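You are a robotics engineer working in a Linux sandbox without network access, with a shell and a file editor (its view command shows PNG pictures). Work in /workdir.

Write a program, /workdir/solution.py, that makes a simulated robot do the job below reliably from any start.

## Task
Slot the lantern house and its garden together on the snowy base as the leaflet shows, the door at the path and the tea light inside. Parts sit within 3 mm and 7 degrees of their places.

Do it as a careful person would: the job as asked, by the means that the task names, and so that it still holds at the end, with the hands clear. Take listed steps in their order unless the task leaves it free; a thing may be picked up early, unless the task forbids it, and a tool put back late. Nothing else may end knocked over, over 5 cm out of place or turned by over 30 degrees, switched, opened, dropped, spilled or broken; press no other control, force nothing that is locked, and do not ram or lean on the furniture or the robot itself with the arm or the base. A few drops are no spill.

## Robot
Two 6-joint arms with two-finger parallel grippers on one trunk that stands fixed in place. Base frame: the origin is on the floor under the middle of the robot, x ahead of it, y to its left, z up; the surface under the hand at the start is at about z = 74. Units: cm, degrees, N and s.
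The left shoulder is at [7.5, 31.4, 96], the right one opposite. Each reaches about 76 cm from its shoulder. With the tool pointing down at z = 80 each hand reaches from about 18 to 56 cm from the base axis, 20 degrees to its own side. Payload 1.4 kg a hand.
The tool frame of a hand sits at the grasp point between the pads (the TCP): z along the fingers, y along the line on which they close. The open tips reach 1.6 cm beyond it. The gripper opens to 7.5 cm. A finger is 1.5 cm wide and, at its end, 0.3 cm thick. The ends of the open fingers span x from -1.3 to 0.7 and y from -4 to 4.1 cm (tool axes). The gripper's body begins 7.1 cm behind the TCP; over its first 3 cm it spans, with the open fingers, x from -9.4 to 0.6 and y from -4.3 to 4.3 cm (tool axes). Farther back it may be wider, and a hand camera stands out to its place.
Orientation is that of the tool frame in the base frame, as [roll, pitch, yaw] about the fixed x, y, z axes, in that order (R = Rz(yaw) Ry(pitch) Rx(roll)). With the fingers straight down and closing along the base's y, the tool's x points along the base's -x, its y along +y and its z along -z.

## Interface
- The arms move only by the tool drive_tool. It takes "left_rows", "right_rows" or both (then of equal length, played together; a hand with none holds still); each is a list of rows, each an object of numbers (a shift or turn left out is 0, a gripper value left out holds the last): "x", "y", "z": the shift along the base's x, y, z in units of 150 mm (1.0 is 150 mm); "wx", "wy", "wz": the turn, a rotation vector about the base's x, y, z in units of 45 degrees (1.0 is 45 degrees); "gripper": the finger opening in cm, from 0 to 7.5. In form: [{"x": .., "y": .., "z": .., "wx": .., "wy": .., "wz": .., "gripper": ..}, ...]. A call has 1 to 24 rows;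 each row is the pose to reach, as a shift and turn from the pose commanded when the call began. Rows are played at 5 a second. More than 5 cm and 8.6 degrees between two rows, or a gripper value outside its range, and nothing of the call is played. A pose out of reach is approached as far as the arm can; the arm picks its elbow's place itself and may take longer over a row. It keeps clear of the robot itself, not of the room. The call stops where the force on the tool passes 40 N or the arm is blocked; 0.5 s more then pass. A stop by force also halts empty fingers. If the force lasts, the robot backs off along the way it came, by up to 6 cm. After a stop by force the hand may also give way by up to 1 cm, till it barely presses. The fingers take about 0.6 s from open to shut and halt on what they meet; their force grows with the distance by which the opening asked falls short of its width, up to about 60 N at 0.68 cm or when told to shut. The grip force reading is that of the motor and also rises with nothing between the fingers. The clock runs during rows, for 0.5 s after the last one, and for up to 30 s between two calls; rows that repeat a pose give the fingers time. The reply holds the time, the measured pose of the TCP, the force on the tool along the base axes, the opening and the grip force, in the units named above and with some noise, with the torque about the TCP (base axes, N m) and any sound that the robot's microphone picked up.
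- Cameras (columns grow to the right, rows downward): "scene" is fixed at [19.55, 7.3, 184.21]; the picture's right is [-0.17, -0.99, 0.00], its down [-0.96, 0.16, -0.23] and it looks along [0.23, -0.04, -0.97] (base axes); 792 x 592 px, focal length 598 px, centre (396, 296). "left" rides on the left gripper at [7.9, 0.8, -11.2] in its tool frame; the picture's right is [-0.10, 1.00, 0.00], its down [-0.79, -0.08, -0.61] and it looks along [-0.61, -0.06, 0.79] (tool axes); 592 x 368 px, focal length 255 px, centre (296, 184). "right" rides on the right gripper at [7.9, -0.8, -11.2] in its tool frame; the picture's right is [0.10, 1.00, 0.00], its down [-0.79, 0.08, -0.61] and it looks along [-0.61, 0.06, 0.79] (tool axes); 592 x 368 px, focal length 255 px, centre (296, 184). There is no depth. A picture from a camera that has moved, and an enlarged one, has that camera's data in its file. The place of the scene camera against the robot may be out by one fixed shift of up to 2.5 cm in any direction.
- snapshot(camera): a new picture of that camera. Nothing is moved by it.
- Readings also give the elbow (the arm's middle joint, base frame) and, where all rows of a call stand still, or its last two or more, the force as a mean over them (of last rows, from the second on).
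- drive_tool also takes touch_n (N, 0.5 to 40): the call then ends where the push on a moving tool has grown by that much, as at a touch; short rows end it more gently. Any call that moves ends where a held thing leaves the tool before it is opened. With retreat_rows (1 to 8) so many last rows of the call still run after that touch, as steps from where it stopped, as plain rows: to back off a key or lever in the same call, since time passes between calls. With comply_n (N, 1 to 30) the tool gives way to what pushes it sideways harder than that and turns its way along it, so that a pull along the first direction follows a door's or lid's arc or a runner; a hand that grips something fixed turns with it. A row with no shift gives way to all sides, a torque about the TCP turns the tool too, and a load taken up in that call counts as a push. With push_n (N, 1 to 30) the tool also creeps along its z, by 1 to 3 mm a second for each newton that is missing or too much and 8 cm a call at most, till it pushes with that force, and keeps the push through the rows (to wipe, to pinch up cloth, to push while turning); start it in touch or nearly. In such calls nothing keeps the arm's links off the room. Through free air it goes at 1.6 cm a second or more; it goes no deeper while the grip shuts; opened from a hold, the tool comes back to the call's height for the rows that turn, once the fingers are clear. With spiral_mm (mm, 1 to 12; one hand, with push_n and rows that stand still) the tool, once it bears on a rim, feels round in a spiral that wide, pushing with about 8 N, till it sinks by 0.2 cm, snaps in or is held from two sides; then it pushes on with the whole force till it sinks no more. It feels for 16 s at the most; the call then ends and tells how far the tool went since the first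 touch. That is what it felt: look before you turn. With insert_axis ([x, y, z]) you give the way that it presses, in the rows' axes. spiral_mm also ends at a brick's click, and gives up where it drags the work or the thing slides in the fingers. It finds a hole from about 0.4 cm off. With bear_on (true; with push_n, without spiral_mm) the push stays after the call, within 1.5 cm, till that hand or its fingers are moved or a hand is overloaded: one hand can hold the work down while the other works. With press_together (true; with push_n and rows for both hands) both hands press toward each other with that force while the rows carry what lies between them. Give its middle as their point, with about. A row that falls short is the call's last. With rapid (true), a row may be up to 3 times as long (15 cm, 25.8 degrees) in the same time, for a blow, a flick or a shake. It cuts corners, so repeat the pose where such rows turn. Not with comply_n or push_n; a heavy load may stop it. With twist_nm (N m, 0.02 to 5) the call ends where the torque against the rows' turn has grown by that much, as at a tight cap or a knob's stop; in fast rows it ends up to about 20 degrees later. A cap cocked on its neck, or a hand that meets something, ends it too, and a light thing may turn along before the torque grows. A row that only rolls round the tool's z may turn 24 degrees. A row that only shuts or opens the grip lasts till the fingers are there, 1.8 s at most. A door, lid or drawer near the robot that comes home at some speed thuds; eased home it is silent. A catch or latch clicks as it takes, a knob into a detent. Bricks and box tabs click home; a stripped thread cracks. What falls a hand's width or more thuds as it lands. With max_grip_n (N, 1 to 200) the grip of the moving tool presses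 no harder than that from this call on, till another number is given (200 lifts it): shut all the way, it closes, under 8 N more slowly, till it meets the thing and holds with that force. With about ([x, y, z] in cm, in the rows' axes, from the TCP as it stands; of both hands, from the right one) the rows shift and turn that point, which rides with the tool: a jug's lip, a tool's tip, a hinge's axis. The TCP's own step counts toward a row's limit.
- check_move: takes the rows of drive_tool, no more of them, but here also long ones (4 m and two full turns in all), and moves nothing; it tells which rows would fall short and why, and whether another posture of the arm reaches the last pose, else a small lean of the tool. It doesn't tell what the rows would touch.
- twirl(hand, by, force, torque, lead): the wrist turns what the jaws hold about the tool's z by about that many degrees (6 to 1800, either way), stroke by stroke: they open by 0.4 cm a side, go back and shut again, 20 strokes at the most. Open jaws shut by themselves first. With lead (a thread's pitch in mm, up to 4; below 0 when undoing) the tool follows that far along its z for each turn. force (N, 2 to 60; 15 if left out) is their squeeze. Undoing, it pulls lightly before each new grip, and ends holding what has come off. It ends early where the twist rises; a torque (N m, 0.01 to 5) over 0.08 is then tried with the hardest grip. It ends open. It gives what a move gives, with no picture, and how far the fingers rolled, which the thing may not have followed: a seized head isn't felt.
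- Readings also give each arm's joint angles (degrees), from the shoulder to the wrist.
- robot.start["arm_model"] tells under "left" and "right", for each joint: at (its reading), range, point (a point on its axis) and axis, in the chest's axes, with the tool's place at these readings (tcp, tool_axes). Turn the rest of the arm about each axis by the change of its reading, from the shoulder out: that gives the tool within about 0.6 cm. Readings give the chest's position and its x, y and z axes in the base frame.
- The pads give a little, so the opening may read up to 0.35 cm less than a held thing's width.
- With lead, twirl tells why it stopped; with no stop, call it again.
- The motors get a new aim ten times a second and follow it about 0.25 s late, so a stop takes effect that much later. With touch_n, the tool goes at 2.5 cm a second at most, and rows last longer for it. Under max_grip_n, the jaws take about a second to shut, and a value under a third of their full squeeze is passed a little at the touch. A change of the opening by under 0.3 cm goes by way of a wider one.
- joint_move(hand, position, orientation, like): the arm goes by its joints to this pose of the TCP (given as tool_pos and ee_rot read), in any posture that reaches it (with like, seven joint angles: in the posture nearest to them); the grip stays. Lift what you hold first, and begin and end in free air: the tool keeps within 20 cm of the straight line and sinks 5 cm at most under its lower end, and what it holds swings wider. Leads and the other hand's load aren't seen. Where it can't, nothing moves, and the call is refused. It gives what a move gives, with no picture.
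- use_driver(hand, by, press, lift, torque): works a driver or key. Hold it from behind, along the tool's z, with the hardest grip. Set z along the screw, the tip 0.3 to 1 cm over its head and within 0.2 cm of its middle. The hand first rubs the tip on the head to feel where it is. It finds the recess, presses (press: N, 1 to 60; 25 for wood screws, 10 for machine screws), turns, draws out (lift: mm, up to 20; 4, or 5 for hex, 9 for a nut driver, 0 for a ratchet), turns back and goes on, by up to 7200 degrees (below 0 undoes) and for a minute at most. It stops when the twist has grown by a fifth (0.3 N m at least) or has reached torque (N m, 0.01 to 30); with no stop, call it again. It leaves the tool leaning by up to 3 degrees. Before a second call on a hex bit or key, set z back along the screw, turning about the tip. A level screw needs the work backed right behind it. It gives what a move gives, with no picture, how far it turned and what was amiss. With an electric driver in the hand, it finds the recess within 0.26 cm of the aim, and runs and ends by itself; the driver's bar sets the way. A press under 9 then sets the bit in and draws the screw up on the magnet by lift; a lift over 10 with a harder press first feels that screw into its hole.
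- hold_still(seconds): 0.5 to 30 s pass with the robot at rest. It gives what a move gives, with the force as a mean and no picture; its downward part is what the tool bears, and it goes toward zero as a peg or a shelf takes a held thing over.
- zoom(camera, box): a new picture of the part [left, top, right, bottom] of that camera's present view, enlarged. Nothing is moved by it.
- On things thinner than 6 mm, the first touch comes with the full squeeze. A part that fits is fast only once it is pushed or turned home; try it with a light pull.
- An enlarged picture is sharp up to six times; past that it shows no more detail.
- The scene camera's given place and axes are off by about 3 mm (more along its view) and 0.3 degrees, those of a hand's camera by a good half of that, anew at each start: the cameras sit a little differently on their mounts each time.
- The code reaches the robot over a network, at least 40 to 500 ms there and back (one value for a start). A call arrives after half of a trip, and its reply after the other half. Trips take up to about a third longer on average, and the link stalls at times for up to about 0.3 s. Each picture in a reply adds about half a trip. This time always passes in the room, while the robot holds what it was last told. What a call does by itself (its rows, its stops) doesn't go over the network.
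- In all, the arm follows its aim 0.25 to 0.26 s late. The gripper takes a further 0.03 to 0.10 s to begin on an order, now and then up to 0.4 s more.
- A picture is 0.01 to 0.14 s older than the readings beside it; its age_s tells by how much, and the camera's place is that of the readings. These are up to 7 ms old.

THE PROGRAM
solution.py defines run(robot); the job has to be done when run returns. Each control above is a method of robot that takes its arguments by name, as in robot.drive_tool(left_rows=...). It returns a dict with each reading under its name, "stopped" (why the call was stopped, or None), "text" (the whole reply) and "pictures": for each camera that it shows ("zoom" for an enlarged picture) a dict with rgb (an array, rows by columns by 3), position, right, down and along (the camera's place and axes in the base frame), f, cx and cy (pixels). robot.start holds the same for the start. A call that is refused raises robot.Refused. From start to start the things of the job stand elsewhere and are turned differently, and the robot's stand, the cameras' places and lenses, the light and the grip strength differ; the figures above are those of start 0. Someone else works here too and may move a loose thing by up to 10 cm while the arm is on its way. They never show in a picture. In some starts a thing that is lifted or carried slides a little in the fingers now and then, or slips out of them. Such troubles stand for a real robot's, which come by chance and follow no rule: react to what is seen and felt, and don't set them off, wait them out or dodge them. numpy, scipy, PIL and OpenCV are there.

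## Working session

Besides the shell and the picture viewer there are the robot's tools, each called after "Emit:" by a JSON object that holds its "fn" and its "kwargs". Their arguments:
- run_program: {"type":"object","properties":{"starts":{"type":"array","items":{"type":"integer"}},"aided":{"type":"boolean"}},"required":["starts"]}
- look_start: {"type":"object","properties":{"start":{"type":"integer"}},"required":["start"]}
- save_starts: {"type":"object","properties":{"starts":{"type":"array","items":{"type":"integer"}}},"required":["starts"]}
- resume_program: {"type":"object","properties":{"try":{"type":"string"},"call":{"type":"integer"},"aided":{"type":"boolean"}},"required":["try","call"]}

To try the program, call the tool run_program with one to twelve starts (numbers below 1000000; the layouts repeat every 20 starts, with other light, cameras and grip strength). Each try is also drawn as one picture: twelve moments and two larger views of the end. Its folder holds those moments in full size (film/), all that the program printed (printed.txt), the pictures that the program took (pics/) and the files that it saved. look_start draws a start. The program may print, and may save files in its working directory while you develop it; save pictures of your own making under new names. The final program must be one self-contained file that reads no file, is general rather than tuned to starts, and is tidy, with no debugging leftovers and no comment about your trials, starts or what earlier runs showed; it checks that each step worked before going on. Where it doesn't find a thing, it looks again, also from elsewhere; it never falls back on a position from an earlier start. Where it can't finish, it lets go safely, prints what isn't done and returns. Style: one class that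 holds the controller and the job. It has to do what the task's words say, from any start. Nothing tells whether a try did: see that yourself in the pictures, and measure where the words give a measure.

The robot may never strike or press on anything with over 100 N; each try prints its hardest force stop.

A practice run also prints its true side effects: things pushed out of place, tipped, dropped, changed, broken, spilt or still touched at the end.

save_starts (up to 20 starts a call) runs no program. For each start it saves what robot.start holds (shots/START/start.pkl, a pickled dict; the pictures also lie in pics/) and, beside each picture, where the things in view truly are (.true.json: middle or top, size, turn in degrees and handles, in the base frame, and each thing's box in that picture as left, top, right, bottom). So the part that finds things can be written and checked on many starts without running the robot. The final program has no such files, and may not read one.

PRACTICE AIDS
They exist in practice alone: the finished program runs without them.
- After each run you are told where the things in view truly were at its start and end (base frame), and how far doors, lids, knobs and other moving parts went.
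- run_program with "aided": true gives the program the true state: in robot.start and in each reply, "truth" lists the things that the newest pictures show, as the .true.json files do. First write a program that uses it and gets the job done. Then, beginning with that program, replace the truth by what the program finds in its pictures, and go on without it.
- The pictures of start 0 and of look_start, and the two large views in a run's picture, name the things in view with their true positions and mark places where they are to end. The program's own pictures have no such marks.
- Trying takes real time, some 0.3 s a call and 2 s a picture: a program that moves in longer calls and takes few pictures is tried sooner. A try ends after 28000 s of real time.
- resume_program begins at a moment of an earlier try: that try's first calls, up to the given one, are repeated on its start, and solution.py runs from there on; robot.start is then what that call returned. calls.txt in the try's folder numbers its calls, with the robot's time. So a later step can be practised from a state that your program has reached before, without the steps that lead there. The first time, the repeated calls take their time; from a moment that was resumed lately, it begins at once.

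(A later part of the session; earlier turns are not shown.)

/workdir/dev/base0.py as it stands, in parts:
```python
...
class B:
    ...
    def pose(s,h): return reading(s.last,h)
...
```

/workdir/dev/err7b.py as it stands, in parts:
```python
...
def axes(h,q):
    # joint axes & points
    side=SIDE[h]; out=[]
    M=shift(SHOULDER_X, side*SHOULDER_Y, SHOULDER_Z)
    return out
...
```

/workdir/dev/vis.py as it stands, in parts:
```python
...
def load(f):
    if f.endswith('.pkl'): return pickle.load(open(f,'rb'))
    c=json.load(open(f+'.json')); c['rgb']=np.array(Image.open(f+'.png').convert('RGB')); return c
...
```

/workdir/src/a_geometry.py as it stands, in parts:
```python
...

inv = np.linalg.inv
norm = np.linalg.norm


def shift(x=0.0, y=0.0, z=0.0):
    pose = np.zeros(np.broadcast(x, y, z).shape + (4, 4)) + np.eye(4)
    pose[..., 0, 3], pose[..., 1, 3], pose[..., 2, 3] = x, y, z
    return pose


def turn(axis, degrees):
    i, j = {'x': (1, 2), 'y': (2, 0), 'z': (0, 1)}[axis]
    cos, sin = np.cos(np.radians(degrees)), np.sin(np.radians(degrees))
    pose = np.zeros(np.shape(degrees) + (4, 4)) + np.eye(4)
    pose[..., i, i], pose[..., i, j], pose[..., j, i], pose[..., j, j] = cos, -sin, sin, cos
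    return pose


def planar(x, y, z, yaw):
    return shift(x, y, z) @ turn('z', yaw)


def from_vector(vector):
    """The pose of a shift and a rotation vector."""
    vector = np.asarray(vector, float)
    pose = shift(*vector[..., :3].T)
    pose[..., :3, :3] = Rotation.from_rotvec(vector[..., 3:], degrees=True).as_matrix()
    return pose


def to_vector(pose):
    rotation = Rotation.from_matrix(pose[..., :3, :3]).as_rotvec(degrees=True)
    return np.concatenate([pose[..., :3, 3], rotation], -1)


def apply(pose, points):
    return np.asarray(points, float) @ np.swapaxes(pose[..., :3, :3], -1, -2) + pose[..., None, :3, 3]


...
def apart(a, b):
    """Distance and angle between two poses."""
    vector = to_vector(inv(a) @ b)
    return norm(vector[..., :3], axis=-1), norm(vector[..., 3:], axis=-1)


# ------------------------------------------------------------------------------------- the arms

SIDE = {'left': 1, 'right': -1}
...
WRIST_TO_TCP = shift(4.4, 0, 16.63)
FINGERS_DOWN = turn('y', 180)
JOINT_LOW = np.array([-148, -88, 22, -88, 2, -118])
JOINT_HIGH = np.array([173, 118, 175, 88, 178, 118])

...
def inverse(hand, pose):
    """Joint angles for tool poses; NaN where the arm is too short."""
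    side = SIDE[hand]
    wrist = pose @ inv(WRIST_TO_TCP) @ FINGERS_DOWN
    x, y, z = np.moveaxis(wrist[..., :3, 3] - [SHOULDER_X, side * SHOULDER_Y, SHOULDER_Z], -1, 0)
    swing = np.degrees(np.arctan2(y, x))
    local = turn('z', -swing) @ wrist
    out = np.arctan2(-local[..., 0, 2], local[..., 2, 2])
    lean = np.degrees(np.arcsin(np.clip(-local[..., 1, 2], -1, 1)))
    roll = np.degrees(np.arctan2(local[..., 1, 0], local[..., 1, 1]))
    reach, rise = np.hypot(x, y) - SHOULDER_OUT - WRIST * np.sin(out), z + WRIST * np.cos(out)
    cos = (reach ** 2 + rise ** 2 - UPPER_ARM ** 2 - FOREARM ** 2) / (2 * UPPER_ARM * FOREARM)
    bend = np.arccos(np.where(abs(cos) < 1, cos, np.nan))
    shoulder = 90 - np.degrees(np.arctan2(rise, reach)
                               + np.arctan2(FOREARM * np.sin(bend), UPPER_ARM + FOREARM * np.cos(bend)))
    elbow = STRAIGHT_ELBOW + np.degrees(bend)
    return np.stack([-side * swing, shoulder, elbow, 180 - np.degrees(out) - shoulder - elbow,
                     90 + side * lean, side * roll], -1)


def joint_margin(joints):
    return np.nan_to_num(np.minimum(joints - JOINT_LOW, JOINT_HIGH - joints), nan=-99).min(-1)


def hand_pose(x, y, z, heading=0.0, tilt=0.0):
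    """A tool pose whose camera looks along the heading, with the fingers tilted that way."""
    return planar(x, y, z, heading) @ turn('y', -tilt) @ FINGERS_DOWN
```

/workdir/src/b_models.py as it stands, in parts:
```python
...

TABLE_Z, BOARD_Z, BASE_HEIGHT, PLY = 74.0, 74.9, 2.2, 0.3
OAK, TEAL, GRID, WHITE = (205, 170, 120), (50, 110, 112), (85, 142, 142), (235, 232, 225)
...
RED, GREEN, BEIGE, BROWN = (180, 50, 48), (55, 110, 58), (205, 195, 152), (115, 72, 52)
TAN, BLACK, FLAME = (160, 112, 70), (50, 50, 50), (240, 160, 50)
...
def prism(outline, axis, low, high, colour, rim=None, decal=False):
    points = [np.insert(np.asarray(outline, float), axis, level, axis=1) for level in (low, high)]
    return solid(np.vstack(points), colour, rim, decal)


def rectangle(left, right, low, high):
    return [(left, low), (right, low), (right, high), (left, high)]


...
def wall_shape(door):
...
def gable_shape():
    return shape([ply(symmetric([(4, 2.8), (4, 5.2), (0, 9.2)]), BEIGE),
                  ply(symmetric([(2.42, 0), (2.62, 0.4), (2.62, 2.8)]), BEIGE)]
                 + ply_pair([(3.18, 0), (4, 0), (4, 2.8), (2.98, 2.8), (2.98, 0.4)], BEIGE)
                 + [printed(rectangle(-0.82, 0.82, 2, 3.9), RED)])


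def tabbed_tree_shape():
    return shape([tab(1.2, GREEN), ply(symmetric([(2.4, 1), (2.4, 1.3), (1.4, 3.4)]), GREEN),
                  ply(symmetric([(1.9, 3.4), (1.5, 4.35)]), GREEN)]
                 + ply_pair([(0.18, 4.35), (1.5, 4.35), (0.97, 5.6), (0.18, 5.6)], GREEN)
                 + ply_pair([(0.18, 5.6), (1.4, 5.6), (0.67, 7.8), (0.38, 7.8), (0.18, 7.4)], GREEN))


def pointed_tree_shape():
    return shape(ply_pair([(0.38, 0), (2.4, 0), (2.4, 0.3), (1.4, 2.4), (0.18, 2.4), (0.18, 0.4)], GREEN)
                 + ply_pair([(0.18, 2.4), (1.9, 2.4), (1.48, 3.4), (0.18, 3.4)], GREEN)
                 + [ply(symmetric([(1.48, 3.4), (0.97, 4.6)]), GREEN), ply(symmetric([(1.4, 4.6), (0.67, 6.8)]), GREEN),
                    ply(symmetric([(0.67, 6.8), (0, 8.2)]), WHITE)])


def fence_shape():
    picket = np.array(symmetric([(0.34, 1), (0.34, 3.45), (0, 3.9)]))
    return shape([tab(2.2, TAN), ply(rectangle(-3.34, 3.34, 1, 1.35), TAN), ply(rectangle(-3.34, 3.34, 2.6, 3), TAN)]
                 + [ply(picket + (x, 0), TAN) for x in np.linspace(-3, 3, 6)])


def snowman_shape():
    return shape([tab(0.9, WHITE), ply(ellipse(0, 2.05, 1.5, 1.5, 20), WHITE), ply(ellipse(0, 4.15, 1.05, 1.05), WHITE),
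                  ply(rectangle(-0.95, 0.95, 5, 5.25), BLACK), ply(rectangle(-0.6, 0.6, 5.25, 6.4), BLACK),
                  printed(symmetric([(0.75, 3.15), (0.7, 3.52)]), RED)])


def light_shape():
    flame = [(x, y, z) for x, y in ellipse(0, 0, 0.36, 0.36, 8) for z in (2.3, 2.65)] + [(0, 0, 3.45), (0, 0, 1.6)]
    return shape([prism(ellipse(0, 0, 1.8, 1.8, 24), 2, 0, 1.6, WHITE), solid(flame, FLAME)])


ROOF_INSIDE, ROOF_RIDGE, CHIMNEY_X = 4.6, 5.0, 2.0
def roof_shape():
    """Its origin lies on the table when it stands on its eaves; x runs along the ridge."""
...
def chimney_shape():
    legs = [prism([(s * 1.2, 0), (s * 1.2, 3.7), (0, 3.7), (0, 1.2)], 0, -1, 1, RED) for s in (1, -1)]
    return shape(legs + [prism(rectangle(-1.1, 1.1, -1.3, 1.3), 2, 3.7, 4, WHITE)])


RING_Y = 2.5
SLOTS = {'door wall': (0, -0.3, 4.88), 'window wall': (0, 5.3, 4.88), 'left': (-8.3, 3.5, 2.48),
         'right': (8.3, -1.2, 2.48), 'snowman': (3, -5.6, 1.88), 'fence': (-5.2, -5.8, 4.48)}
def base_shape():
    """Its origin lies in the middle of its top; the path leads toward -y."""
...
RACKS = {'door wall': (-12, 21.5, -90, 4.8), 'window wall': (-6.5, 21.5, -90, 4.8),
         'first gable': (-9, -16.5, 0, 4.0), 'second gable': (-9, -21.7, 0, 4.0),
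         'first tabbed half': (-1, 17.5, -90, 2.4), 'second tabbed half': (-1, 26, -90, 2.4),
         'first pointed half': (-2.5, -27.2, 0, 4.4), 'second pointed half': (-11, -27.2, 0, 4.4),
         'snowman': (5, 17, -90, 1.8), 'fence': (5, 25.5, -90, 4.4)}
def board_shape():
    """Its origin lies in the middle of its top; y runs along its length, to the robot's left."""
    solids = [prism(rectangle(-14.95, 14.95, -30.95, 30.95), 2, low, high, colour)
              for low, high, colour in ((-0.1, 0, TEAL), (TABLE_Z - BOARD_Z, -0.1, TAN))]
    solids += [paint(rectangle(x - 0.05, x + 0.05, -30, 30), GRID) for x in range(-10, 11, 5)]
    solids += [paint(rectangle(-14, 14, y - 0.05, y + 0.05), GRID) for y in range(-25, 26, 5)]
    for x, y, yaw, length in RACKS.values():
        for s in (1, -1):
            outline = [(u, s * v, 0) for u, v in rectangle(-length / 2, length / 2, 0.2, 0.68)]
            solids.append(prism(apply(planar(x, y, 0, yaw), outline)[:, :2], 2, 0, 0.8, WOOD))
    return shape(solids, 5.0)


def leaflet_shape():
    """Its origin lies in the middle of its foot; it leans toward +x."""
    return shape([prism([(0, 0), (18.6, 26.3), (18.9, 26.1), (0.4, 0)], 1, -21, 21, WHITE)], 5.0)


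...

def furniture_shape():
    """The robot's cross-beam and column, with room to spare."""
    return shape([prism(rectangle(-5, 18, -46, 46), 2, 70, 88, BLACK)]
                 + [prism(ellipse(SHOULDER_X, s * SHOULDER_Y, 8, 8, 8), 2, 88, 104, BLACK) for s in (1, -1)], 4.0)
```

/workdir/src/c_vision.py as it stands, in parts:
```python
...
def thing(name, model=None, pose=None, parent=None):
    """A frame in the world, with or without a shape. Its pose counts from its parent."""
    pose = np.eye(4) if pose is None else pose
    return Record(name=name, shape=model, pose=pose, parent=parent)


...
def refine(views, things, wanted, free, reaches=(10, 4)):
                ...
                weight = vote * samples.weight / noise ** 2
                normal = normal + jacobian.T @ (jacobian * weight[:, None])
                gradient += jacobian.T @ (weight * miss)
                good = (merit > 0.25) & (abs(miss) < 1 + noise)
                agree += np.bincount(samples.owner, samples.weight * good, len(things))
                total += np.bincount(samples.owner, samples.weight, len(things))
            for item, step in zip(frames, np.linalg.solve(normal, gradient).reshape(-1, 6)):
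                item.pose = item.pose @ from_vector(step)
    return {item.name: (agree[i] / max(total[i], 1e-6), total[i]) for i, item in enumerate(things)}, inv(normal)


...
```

View /workdir/pics/a.png

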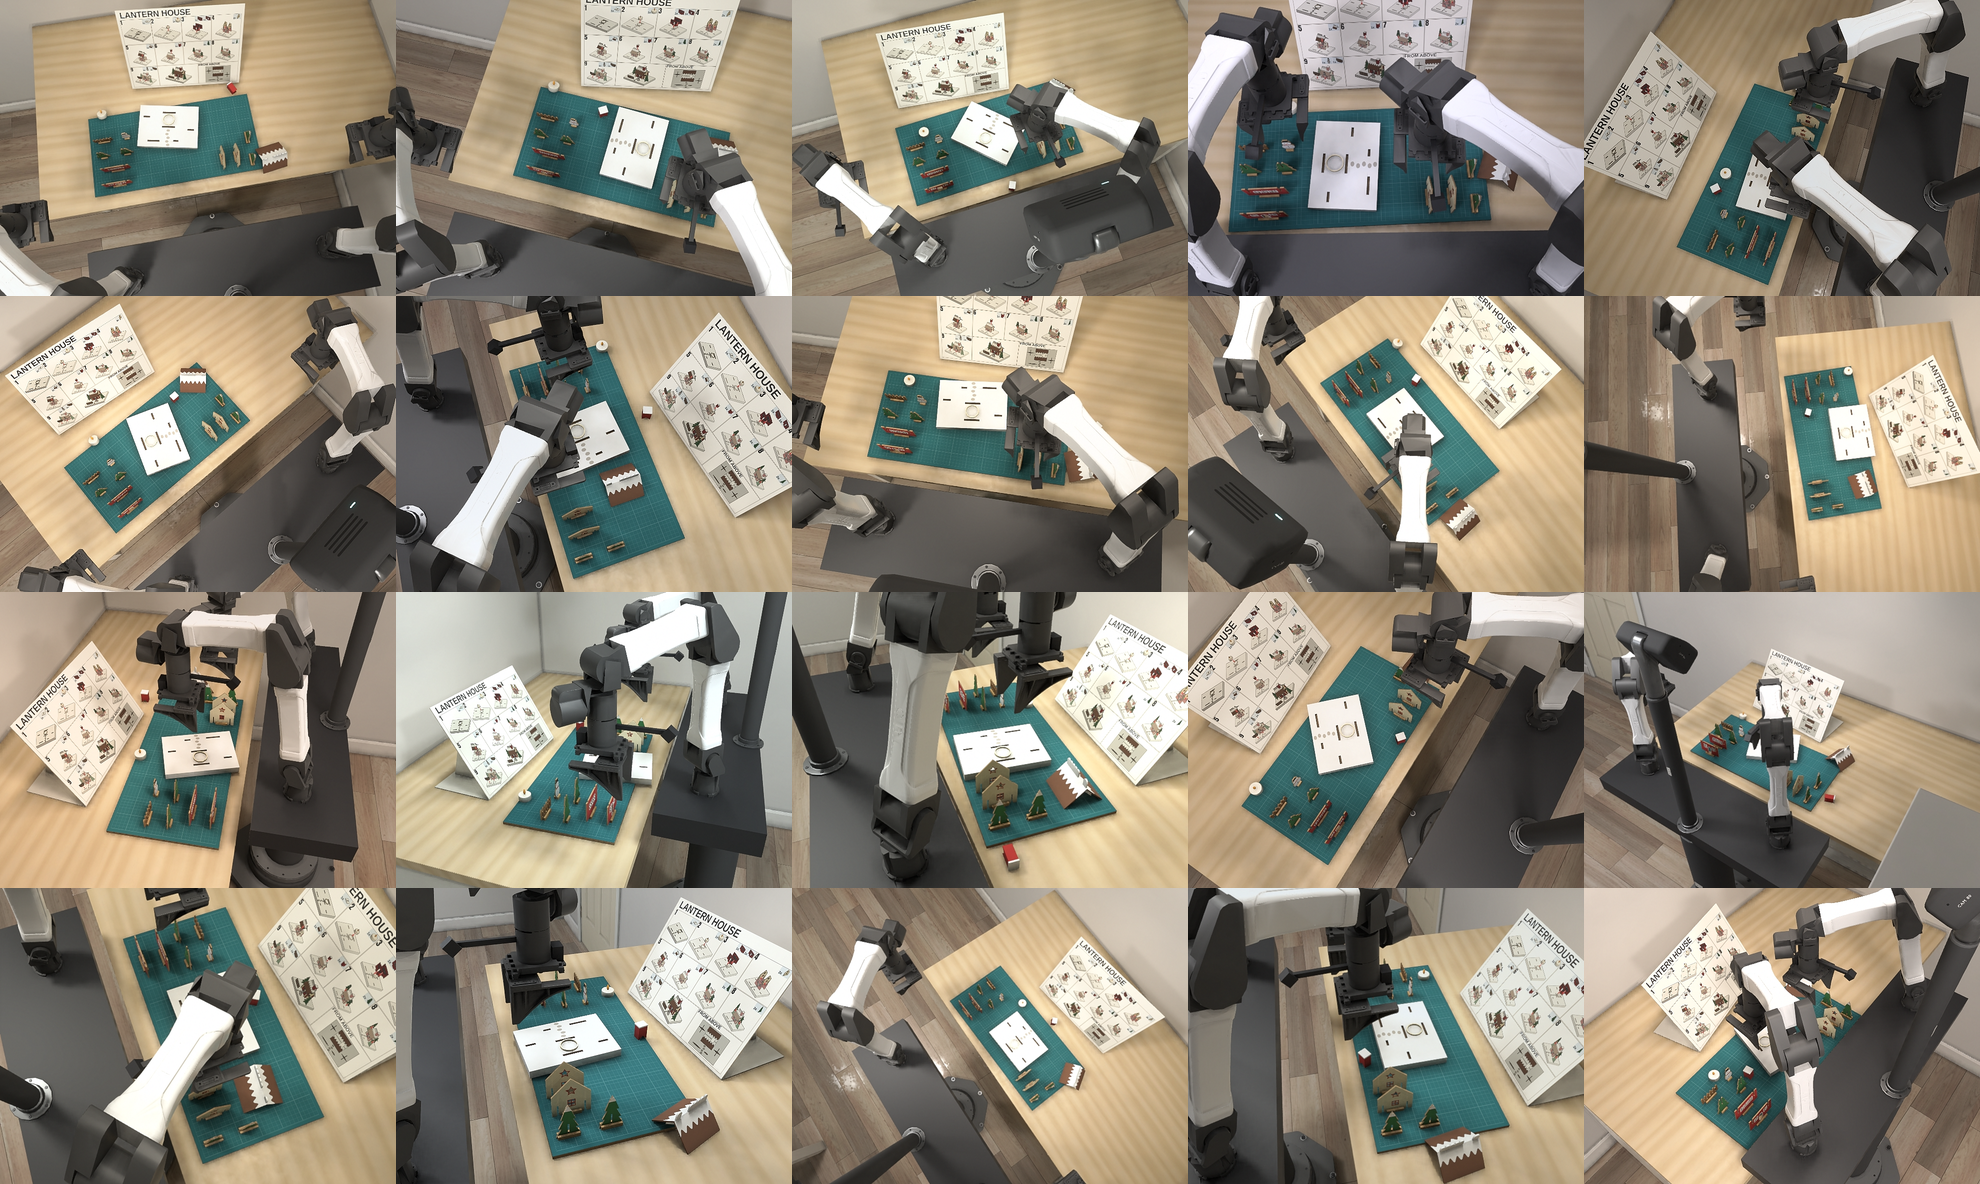

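```bash
cd /workdir; cp -r src src_old; python3 - <<'E'
s=open('/workdir/src/a_geometry.py').read()
s=s.replace('''    pose = shift(*vector[..., :3].T)
    pose[..., :3, :3] = Rotation.from_rotvec(vector[..., 3:], degrees=True).as_matrix()
    return pose
''','''    pose = shift(vector[..., 0], vector[..., 1], vector[..., 2])
    pose[..., :3, :3] = Rotation.from_rotvec(vector[..., 3:], degrees=True).as_matrix()
    return pose
''')
s=s.replace('''inv = np.linalg.inv
norm = np.linalg.norm

''','''norm = np.linalg.norm


def inv(pose):
    back = np.swapaxes(pose, -1, -2).copy()
    back[..., :3, 3] = -np.einsum('...ij,...j->...i', back[..., :3, :3], pose[..., :3, 3])
    back[..., 3, :3] = 0
    return back

''')
s=s.replace('''def from_vector(''','''def raised(pose, height):
    return shift(z=height) @ pose


def from_vector(''')
s=s.replace('''# ------------------------------------------------------------------------------------- the arms
''','''def between(start, goal, shares):
    """Poses at these shares of the straight way."""
    vector = to_vector(inv(start) @ goal)
    return start @ from_vector(np.outer(shares, vector))


def row_shares(start, goal, step, degrees):
    distance, angle = apart(start, goal)
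    count = int(max(1, np.ceil(distance / step), np.ceil(angle / degrees)))
    return np.arange(1, count + 1) / count


# ------------------------------------------------------------------------------------- the arms
''')
s=s.replace('"""Joint angles for tool poses; NaN where the arm is too short."""','"""Joint angles for tool poses; the elbow comes out straight where the arm is too short."""')
s=s.replace("np.arccos(np.where(abs(cos) < 1, cos, np.nan))","np.arccos(np.clip(cos, -1, 1))")
s=s.replace("return np.nan_to_num(np.minimum(joints - JOINT_LOW, JOINT_HIGH - joints), nan=-99).min(-1)","return np.minimum(joints - JOINT_LOW, JOINT_HIGH - joints).min(-1)")
s=s.replace("JOINT_LOW = np.array([-148, -88, 22, -88, 2, -118])\nJOINT_HIGH = np.array([173, 118, 175, 88, 178, 118])","JOINT_LOW = np.array([-100, -40, 21, -60, 25, -118])\nJOINT_HIGH = np.array([100, 110, 160, 88, 155, 118])")
s=s.replace('''FINGERS_DOWN = turn''','''FINGERTIP = 1.6
FINGERS_DOWN = turn''')
open('/workdir/src/a_geometry.py','w').write(s)

s=open('/workdir/src/b_models.py').read()
s=s.replace("TABLE_Z, BOARD_Z, BASE_HEIGHT, PLY = 74.0, 74.9, 2.2, 0.3","""# The world's origin is the middle of the board's top, with y along its length, to the robot's left.
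BOARD_OVER_FLOOR, TABLE_Z, BOARD_HALF, BASE_HEIGHT, PLY = 74.9, -0.9, (14.95, 30.95), 2.2, 0.3""")
s=s.replace('''    """Its origin lies in the middle of its top; y runs along its length, to the robot's left."""
''','''    x, y = BOARD_HALF
''').replace("rectangle(-14.95, 14.95, -30.95, 30.95)","rectangle(-x, x, -y, y)").replace("TABLE_Z - BOARD_Z","TABLE_Z")
s=s.replace("prism([(0, 0), (18.6, 26.3), (18.9, 26.1), (0.4, 0)], 1, -21, 21, WHITE)], 5.0)","prism([(0, 0.2), (18.9, 26.5), (19.2, 26.3), (0.3, 0)], 1, -21, 21, WHITE)], 3.0)")
s=s.replace("def furniture_shape","def trunk_shape")
s+='''

def ground(points):
    return np.where((abs(points[..., :2]) < BOARD_HALF).all(-1), 0, TABLE_Z)


def distance_to(model, points, limit=3.0):
    """The least distance of each set of points from a shape; above the limit it is only a lower bound."""
    distance = np.maximum(model.low - points, points - model.high).max(-1)
    near = distance < limit
    if near.any():
        planes, starts = model.body
        beyond = planes[:, :3].astype(np.float32) @ points[near].T.astype(np.float32) + planes[:, 3:].astype(np.float32)
        distance[near] = np.maximum(distance[near], np.maximum.reduceat(beyond, starts).min(0))
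    return distance.min(-1)


def clearance(model, poses, other, other_pose):
    """The gap between a shape at each of the poses and another shape, up to 3 cm."""
    relative, gap = inv(other_pose) @ poses, np.full(len(poses), 3.0)
    corners = apply(relative, model.corners)
    near = np.flatnonzero(np.maximum(other.low - corners.max(1), corners.min(1) - other.high).max(1) < 3)
    for some in np.array_split(near, len(near) // 50 + 1) if len(near) else ():
        gap[some] = np.minimum(distance_to(other, apply(relative[some], model.skin)),
                               distance_to(model, apply(inv(relative[some]), other.skin)))
    return np.minimum(gap, 3.0)
'''
open('/workdir/src/b_models.py','w').write(s)

s=open('/workdir/src/c_vision.py').read()
s=s.replace("for i, item in enumerate(things)}, inv(normal)","for i, item in enumerate(things)}, np.linalg.inv(normal)")
open('/workdir/src/c_vision.py','w').write(s)
E
cat > src/d_job.py <<'E'

# -------------------------------------------------------------------------------------- the job

def grasps(*families):
    """Tool poses in a part's axes. A family is (fingertip spots with a cost each, headings, tilts, width, slack)."""
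    rows = [(x, y, z, heading, tilt, width, slack, cost + (tilt / 30) ** 2 * (1 if tilt > 0 else 3))
            for spots, headings, tilts, width, slack in families
            for x, y, z, cost in spots for heading in headings for tilt in tilts]
    x, y, z, heading, tilt, width, slack, cost = np.array(rows).T
    return Record(poses=hand_pose(x, y, z, heading, tilt) @ shift(z=-FINGERTIP), width=width,
                  opening=width + slack, cost=cost)


TILTS = (-10, 0, 10, 20, 30, 40)
ALONG, ACROSS, ALL_ROUND = (0, 180), (90, -90), range(0, 360, 15)


def plate_grasps(z, *offsets):
    spots = [(0, 0, z, 0)] + [(side * x, 0, z, 0.5 * x) for x in offsets for side in (1, -1)]
    return grasps((spots, ALONG, TILTS, PLY, 1.4))


def part(name, model, holds, colours, rests, pose=None):
    """A thing to be fitted. rests are the poses in which it can lie on the board, apart from shifts and turns."""
    item = thing(name, model, pose)
    item.grasps, item.colours, item.rests, item.known = holds, colours, rests, pose is not None
    return item


def make_parts():
    flat = [shift(z=PLY / 2) @ turn('x', 90)]
    kinds = {'door wall': (wall_shape(True), plate_grasps(4.6, 1.5), [RED]),
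             'window wall': (wall_shape(False), plate_grasps(4.6, 1.5), [RED]),
             'gable': (gable_shape(), plate_grasps(7.0), [BEIGE]),
             'tabbed half': (tabbed_tree_shape(), plate_grasps(5.7), [GREEN]),
             'pointed half': (pointed_tree_shape(), plate_grasps(6.0), [GREEN]),
             'snowman': (snowman_shape(), plate_grasps(4.3), [WHITE]),
             'fence': (fence_shape(), plate_grasps(2.2, 1.2), [TAN])}
    parts = [part(name, *kind, flat, planar(x, y, 0, yaw))
             for name, (x, y, yaw, _) in RACKS.items() for key, kind in kinds.items() if name.endswith(key)]
    ring = [([(0, RING_Y, 0.1 + 0.6 * np.sin(np.radians(tilt)), 0)], ALL_ROUND, [tilt], 4.3, 2.0) for tilt in TILTS[1:]]
    light = [([(0, 0, 0.7 + 0.5 * np.sin(np.radians(tilt)), 0)], ALL_ROUND, [tilt], 3.6, 2.2) for tilt in TILTS[1:]]
    crest = [(-0.3, 0, 5.4, 0), (-1.7, 0, 5.4, 0.5), (-3.2, 0, 5.4, 1.5), (3.7, 0, 5.4, 3)]
    return parts + [
        part('base', base_shape(), grasps(*ring), [WHITE], [shift(z=BASE_HEIGHT)]),
        part('roof', roof_shape(), grasps((crest, ALONG, TILTS, PLY, 1.8),
                                          ([(-1.6, 0, 5.6, 3)], ACROSS, TILTS, 5.1, 1.6),
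                                          ([(3.73, 0, 5.6, 4)], ACROSS, TILTS, 1.34, 1.4)), [BROWN], [np.eye(4)]),
        part('chimney', chimney_shape(), chimney_grasps(), [RED],
             [np.eye(4), shift(z=1.25) @ turn('x', 88.5), shift(z=1.05) @ turn('y', 88.5)]),
        part('tea light', light_shape(), grasps(*light), [WHITE], [np.eye(4)])]


def chimney_grasps():
    """From the cap's end, and slanting from either side for one that lies."""
    upright = [([(0, 0, 2.3, 0)], ALONG, TILTS, 2.6, 1.8), ([(0, 0, 2.3, 0.5)], ACROSS, TILTS, 2.2, 1.8)]
    slanting = [([(0, 0, 2.4, 0)], headings, (-45, 45, 55, 65, 90, 110), width, 1.8)
                for headings, width in ((ALONG, 2.6), (ACROSS, 2.2))]
    return grasps(*upright, *slanting)


def step(name, seat, turns, entry, supports=(), on='base'):
    """A part's seat, the turns that leave it the same, and the height over it at which the joint begins."""
    return Record(name=name, seats=seat @ turn('z', np.array(turns)), entry=entry, supports=supports, on=on)


def slot(name):
    return shift(*SLOTS[name][:2], -1)


WALLS, GABLES = ('door wall', 'window wall'), ('first gable', 'second gable')
STEPS = [step('tea light', shift(y=RING_Y), ALL_ROUND, 0.5),
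         step('door wall', slot('door wall'), ALONG, 1.0),
         step('window wall', slot('window wall'), ALONG, 1.0),
         step('first gable', shift(-3.6, RING_Y), ACROSS, 5.6, WALLS),
         step('second gable', shift(3.6, RING_Y), ACROSS, 5.6, WALLS),
         step('roof', shift(0, RING_Y, 9.2 - ROOF_INSIDE), [0], 1.5, GABLES),
         step('chimney', shift(CHIMNEY_X, 0, ROOF_RIDGE - 1.2), ALONG, 2.0, on='roof'),
         step('first tabbed half', slot('left'), ALONG, 1.0),
         step('second tabbed half', slot('right'), ALONG, 1.0),
         step('first pointed half', raised(slot('left'), 1), ACROSS, 6.8, ['first tabbed half']),
         step('second pointed half', raised(slot('right'), 1), ACROSS, 6.8, ['second tabbed half']),
         step('snowman', slot('snowman'), [0], 1.0),
         step('fence', slot('fence'), ALONG, 1.0)]
E
sed -n 1,40p /workdir/runs/007_start15/calls.txt | cut -c1-200 | head -12; python3 - <<'E'
import pickle
s=pickle.load(open('/workdir/shots/0/start.pkl','rb'))
print({k:v for k,v in s.items() if k not in('pictures','text','arm_model')})
print([(j['range']) for j in s['arm_model']['left']['joints']] if 'joints' in s['arm_model']['left'] else s['arm_model']['left'])
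for i in range(20):
    s=pickle.load(open(f'/workdir/shots/{i}/start.pkl','rb')); print(i,s['left_tool_pos'],s['right_tool_pos'],s['left_ee_rot'],s['chest position'],s['pictures']['left']['f'])
E
```

```text
1 1.4 s joint_move
2 3.3 s joint_move
3 3.5 s snapshot
4 5.0 s drive_tool
5 6.8 s joint_move
6 7.0 s snapshot
7 8.6 s joint_move
8 8.8 s snapshot
9 10.3 s joint_move
10 10.6 s snapshot
11 12.3 s joint_move
12 12.5 s snapshot
{'stopped': None, 'clock': 0.0, 'left_tool_pos': [22.38, 49.85, 102.81], 'left_ee_rot': [179.4, 0.1, -179.9], 'left_force': [-0.9, 0.3, -0.4], 'left_ft_torque': [0.03, 0.0, 0.01], 'left_finger_gap': 7.51, 'left_grip_force': 0.1, 'left_joint angles': [-43.5, 3.8, 0.0, 89.7, 86.1, 90.4, -43.3], 'left_elbow': [8.87, 32.74, 122.04], 'right_tool_pos': [28.96, -41.92, 99.98], 'right_ee_rot': [-179.3, 0.0, 179.8], 'right_force': [-0.1, -0.9, 0.0], 'right_ft_torque': [0.0, 0.02, -0.04], 'right_finger_gap': 7.5, 'right_grip_force': 0.1, 'right_joint angles': [-23.2, 5.6, 0.0, 94.2, 79.9, 90.6, -23.0], 'right_elbow': [10.04, -31.51, 122.48], 'chest position': [-0.01, -0.0, 96.0], 'chest axes': [[1.0, 0.0, 0.0], [0.0, 1.0, 0.0], [0.0, 0.0, 1.0]]}
{'at': [-43.48, 3.76, 0.0, 89.74, 86.06, 90.39, -43.34], 'range': [[-148.0, 173.0], [-88.0, 118.0], [0.0, 0.0], [2.0, 175.0], [-88.0, 88.0], [2.0, 178.0], [-118.0, 118.0]], 'point': [[6.0, 30.0, -4.09], [7.45, 31.37, 0.0], [7.45, 31.37, 0.0], [8.71, 32.56, 26.34], [26.72, 49.64, 30.84], [29.62, 52.4, 23.47], [26.76, 49.72, 19.91]], 'axis': [[0.0, 0.0, -1.0], [-0.6882, 0.7256, 0.0], [0.0, 0.0, 0.0], [-0.6882, 0.7256, 0.0], [-0.6882, 0.7256, 0.0], [0.7255, 0.6881, 0.0078], [-0.0009, -0.0103, 0.9999]], 'slides': [False, False, False, False, False, False, False], 'tcp': [22.37, 49.85, 6.81], 'tool_axes': [[-1.0, -0.0025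, -0.001], [-0.0025, 0.9999, 0.0103], [0.0009, 0.0103, -0.9999]]}
0 [22.38, 49.85, 102.81] [28.96, -41.92, 99.98] [179.4, 0.1, -179.9] [-0.01, -0.0, 96.0] 254.6
1 [26.02, 46.49, 97.18] [30.73, -12.97, 97.32] [179.5, 0.0, -179.8] [0.01, -0.02, 96.0] 254.6
2 [26.0, 46.55, 101.11] [25.97, -8.65, 100.24] [179.5, 0.0, -179.8] [-0.01, 0.01, 95.98] 254.6
3 [33.49, 20.95, 97.2] [26.57, -6.57, 97.31] [-179.6, 0.0, 179.9] [-0.02, -0.0, 96.01] 254.6
4 [30.01, 14.55, 97.33] [31.98, -9.68, 97.33] [-179.7, -0.1, 179.9] [0.0, -0.01, 95.99] 254.6
5 [24.03, 48.36, 99.86] [27.63, -43.63, 100.72] [179.5, 0.0, -179.8] [-0.0, -0.0, 96.01] 254.6
6 [36.39, 22.72, 97.34] [27.29, -1.69, 99.47] [-179.9, -0.4, 179.9] [-0.02, 0.0, 96.0] 254.6
7 [21.56, 50.83, 97.27] [26.97, -4.77, 97.3] [179.5, -0.1, -179.9] [0.0, 0.02, 96.0] 254.6
8 [19.7, 52.18, 102.44] [27.35, 0.56, 97.23] [179.6, -0.1, -179.9] [0.01, 0.01, 96.0] 254.6
9 [23.08, 49.1, 100.7] [28.34, -42.49, 97.24] [179.6, 0.0, -179.5] [0.0, -0.0, 96.0] 254.6
10 [32.82, 22.14, 99.8] [27.0, -4.9, 97.3] [179.9, 0.2, -180.0] [0.02, -0.01, 96.0] 254.6
11 [21.68, 50.91, 97.33] [27.24, -1.92, 97.36] [179.5, -0.1, -179.8] [0.02, -0.0, 95.98] 254.6
12 [34.67, 18.95, 97.3] [31.26, -11.78, 100.18] [-179.6, 0.2, 179.9] [-0.01, 0.0, 96.0] 254.6
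13 [26.43, 46.02, 97.23] [29.54, -15.51, 102.22] [179.5, 0.0, -179.8] [-0.01, 0.01, 95.99] 254.6
14 [25.96, 46.58, 97.19] [25.17, -10.58, 102.07] [179.5, 0.0, -179.9] [-0.0, 0.0, 95.99] 254.6
15 [31.71, 23.67, 101.83] [26.61, -6.7, 97.2] [179.9, 0.1, 179.9] [0.0, -0.01, 96.01] 254.6
16 [24.17, 48.4, 102.64] [26.83, -5.71, 97.32] [179.5, 0.0, -179.9] [0.02, 0.01, 96.01] 254.6
17 [22.74, 49.49, 101.23] [28.51, -42.19, 97.24] [179.5, -0.2, -179.9] [0.01, -0.0, 96.0] 254.6
18 [32.03, 9.75, 97.19] [31.48, -11.11, 97.23] [179.8, 0.2, 179.9] [-0.0, 0.0, 96.0] 254.6
19 [29.7, 15.47, 97.29] [26.82, -5.72, 97.31] [179.7, 0.2, 179.9] [0.01, 0.0, 95.98] 254.6
```

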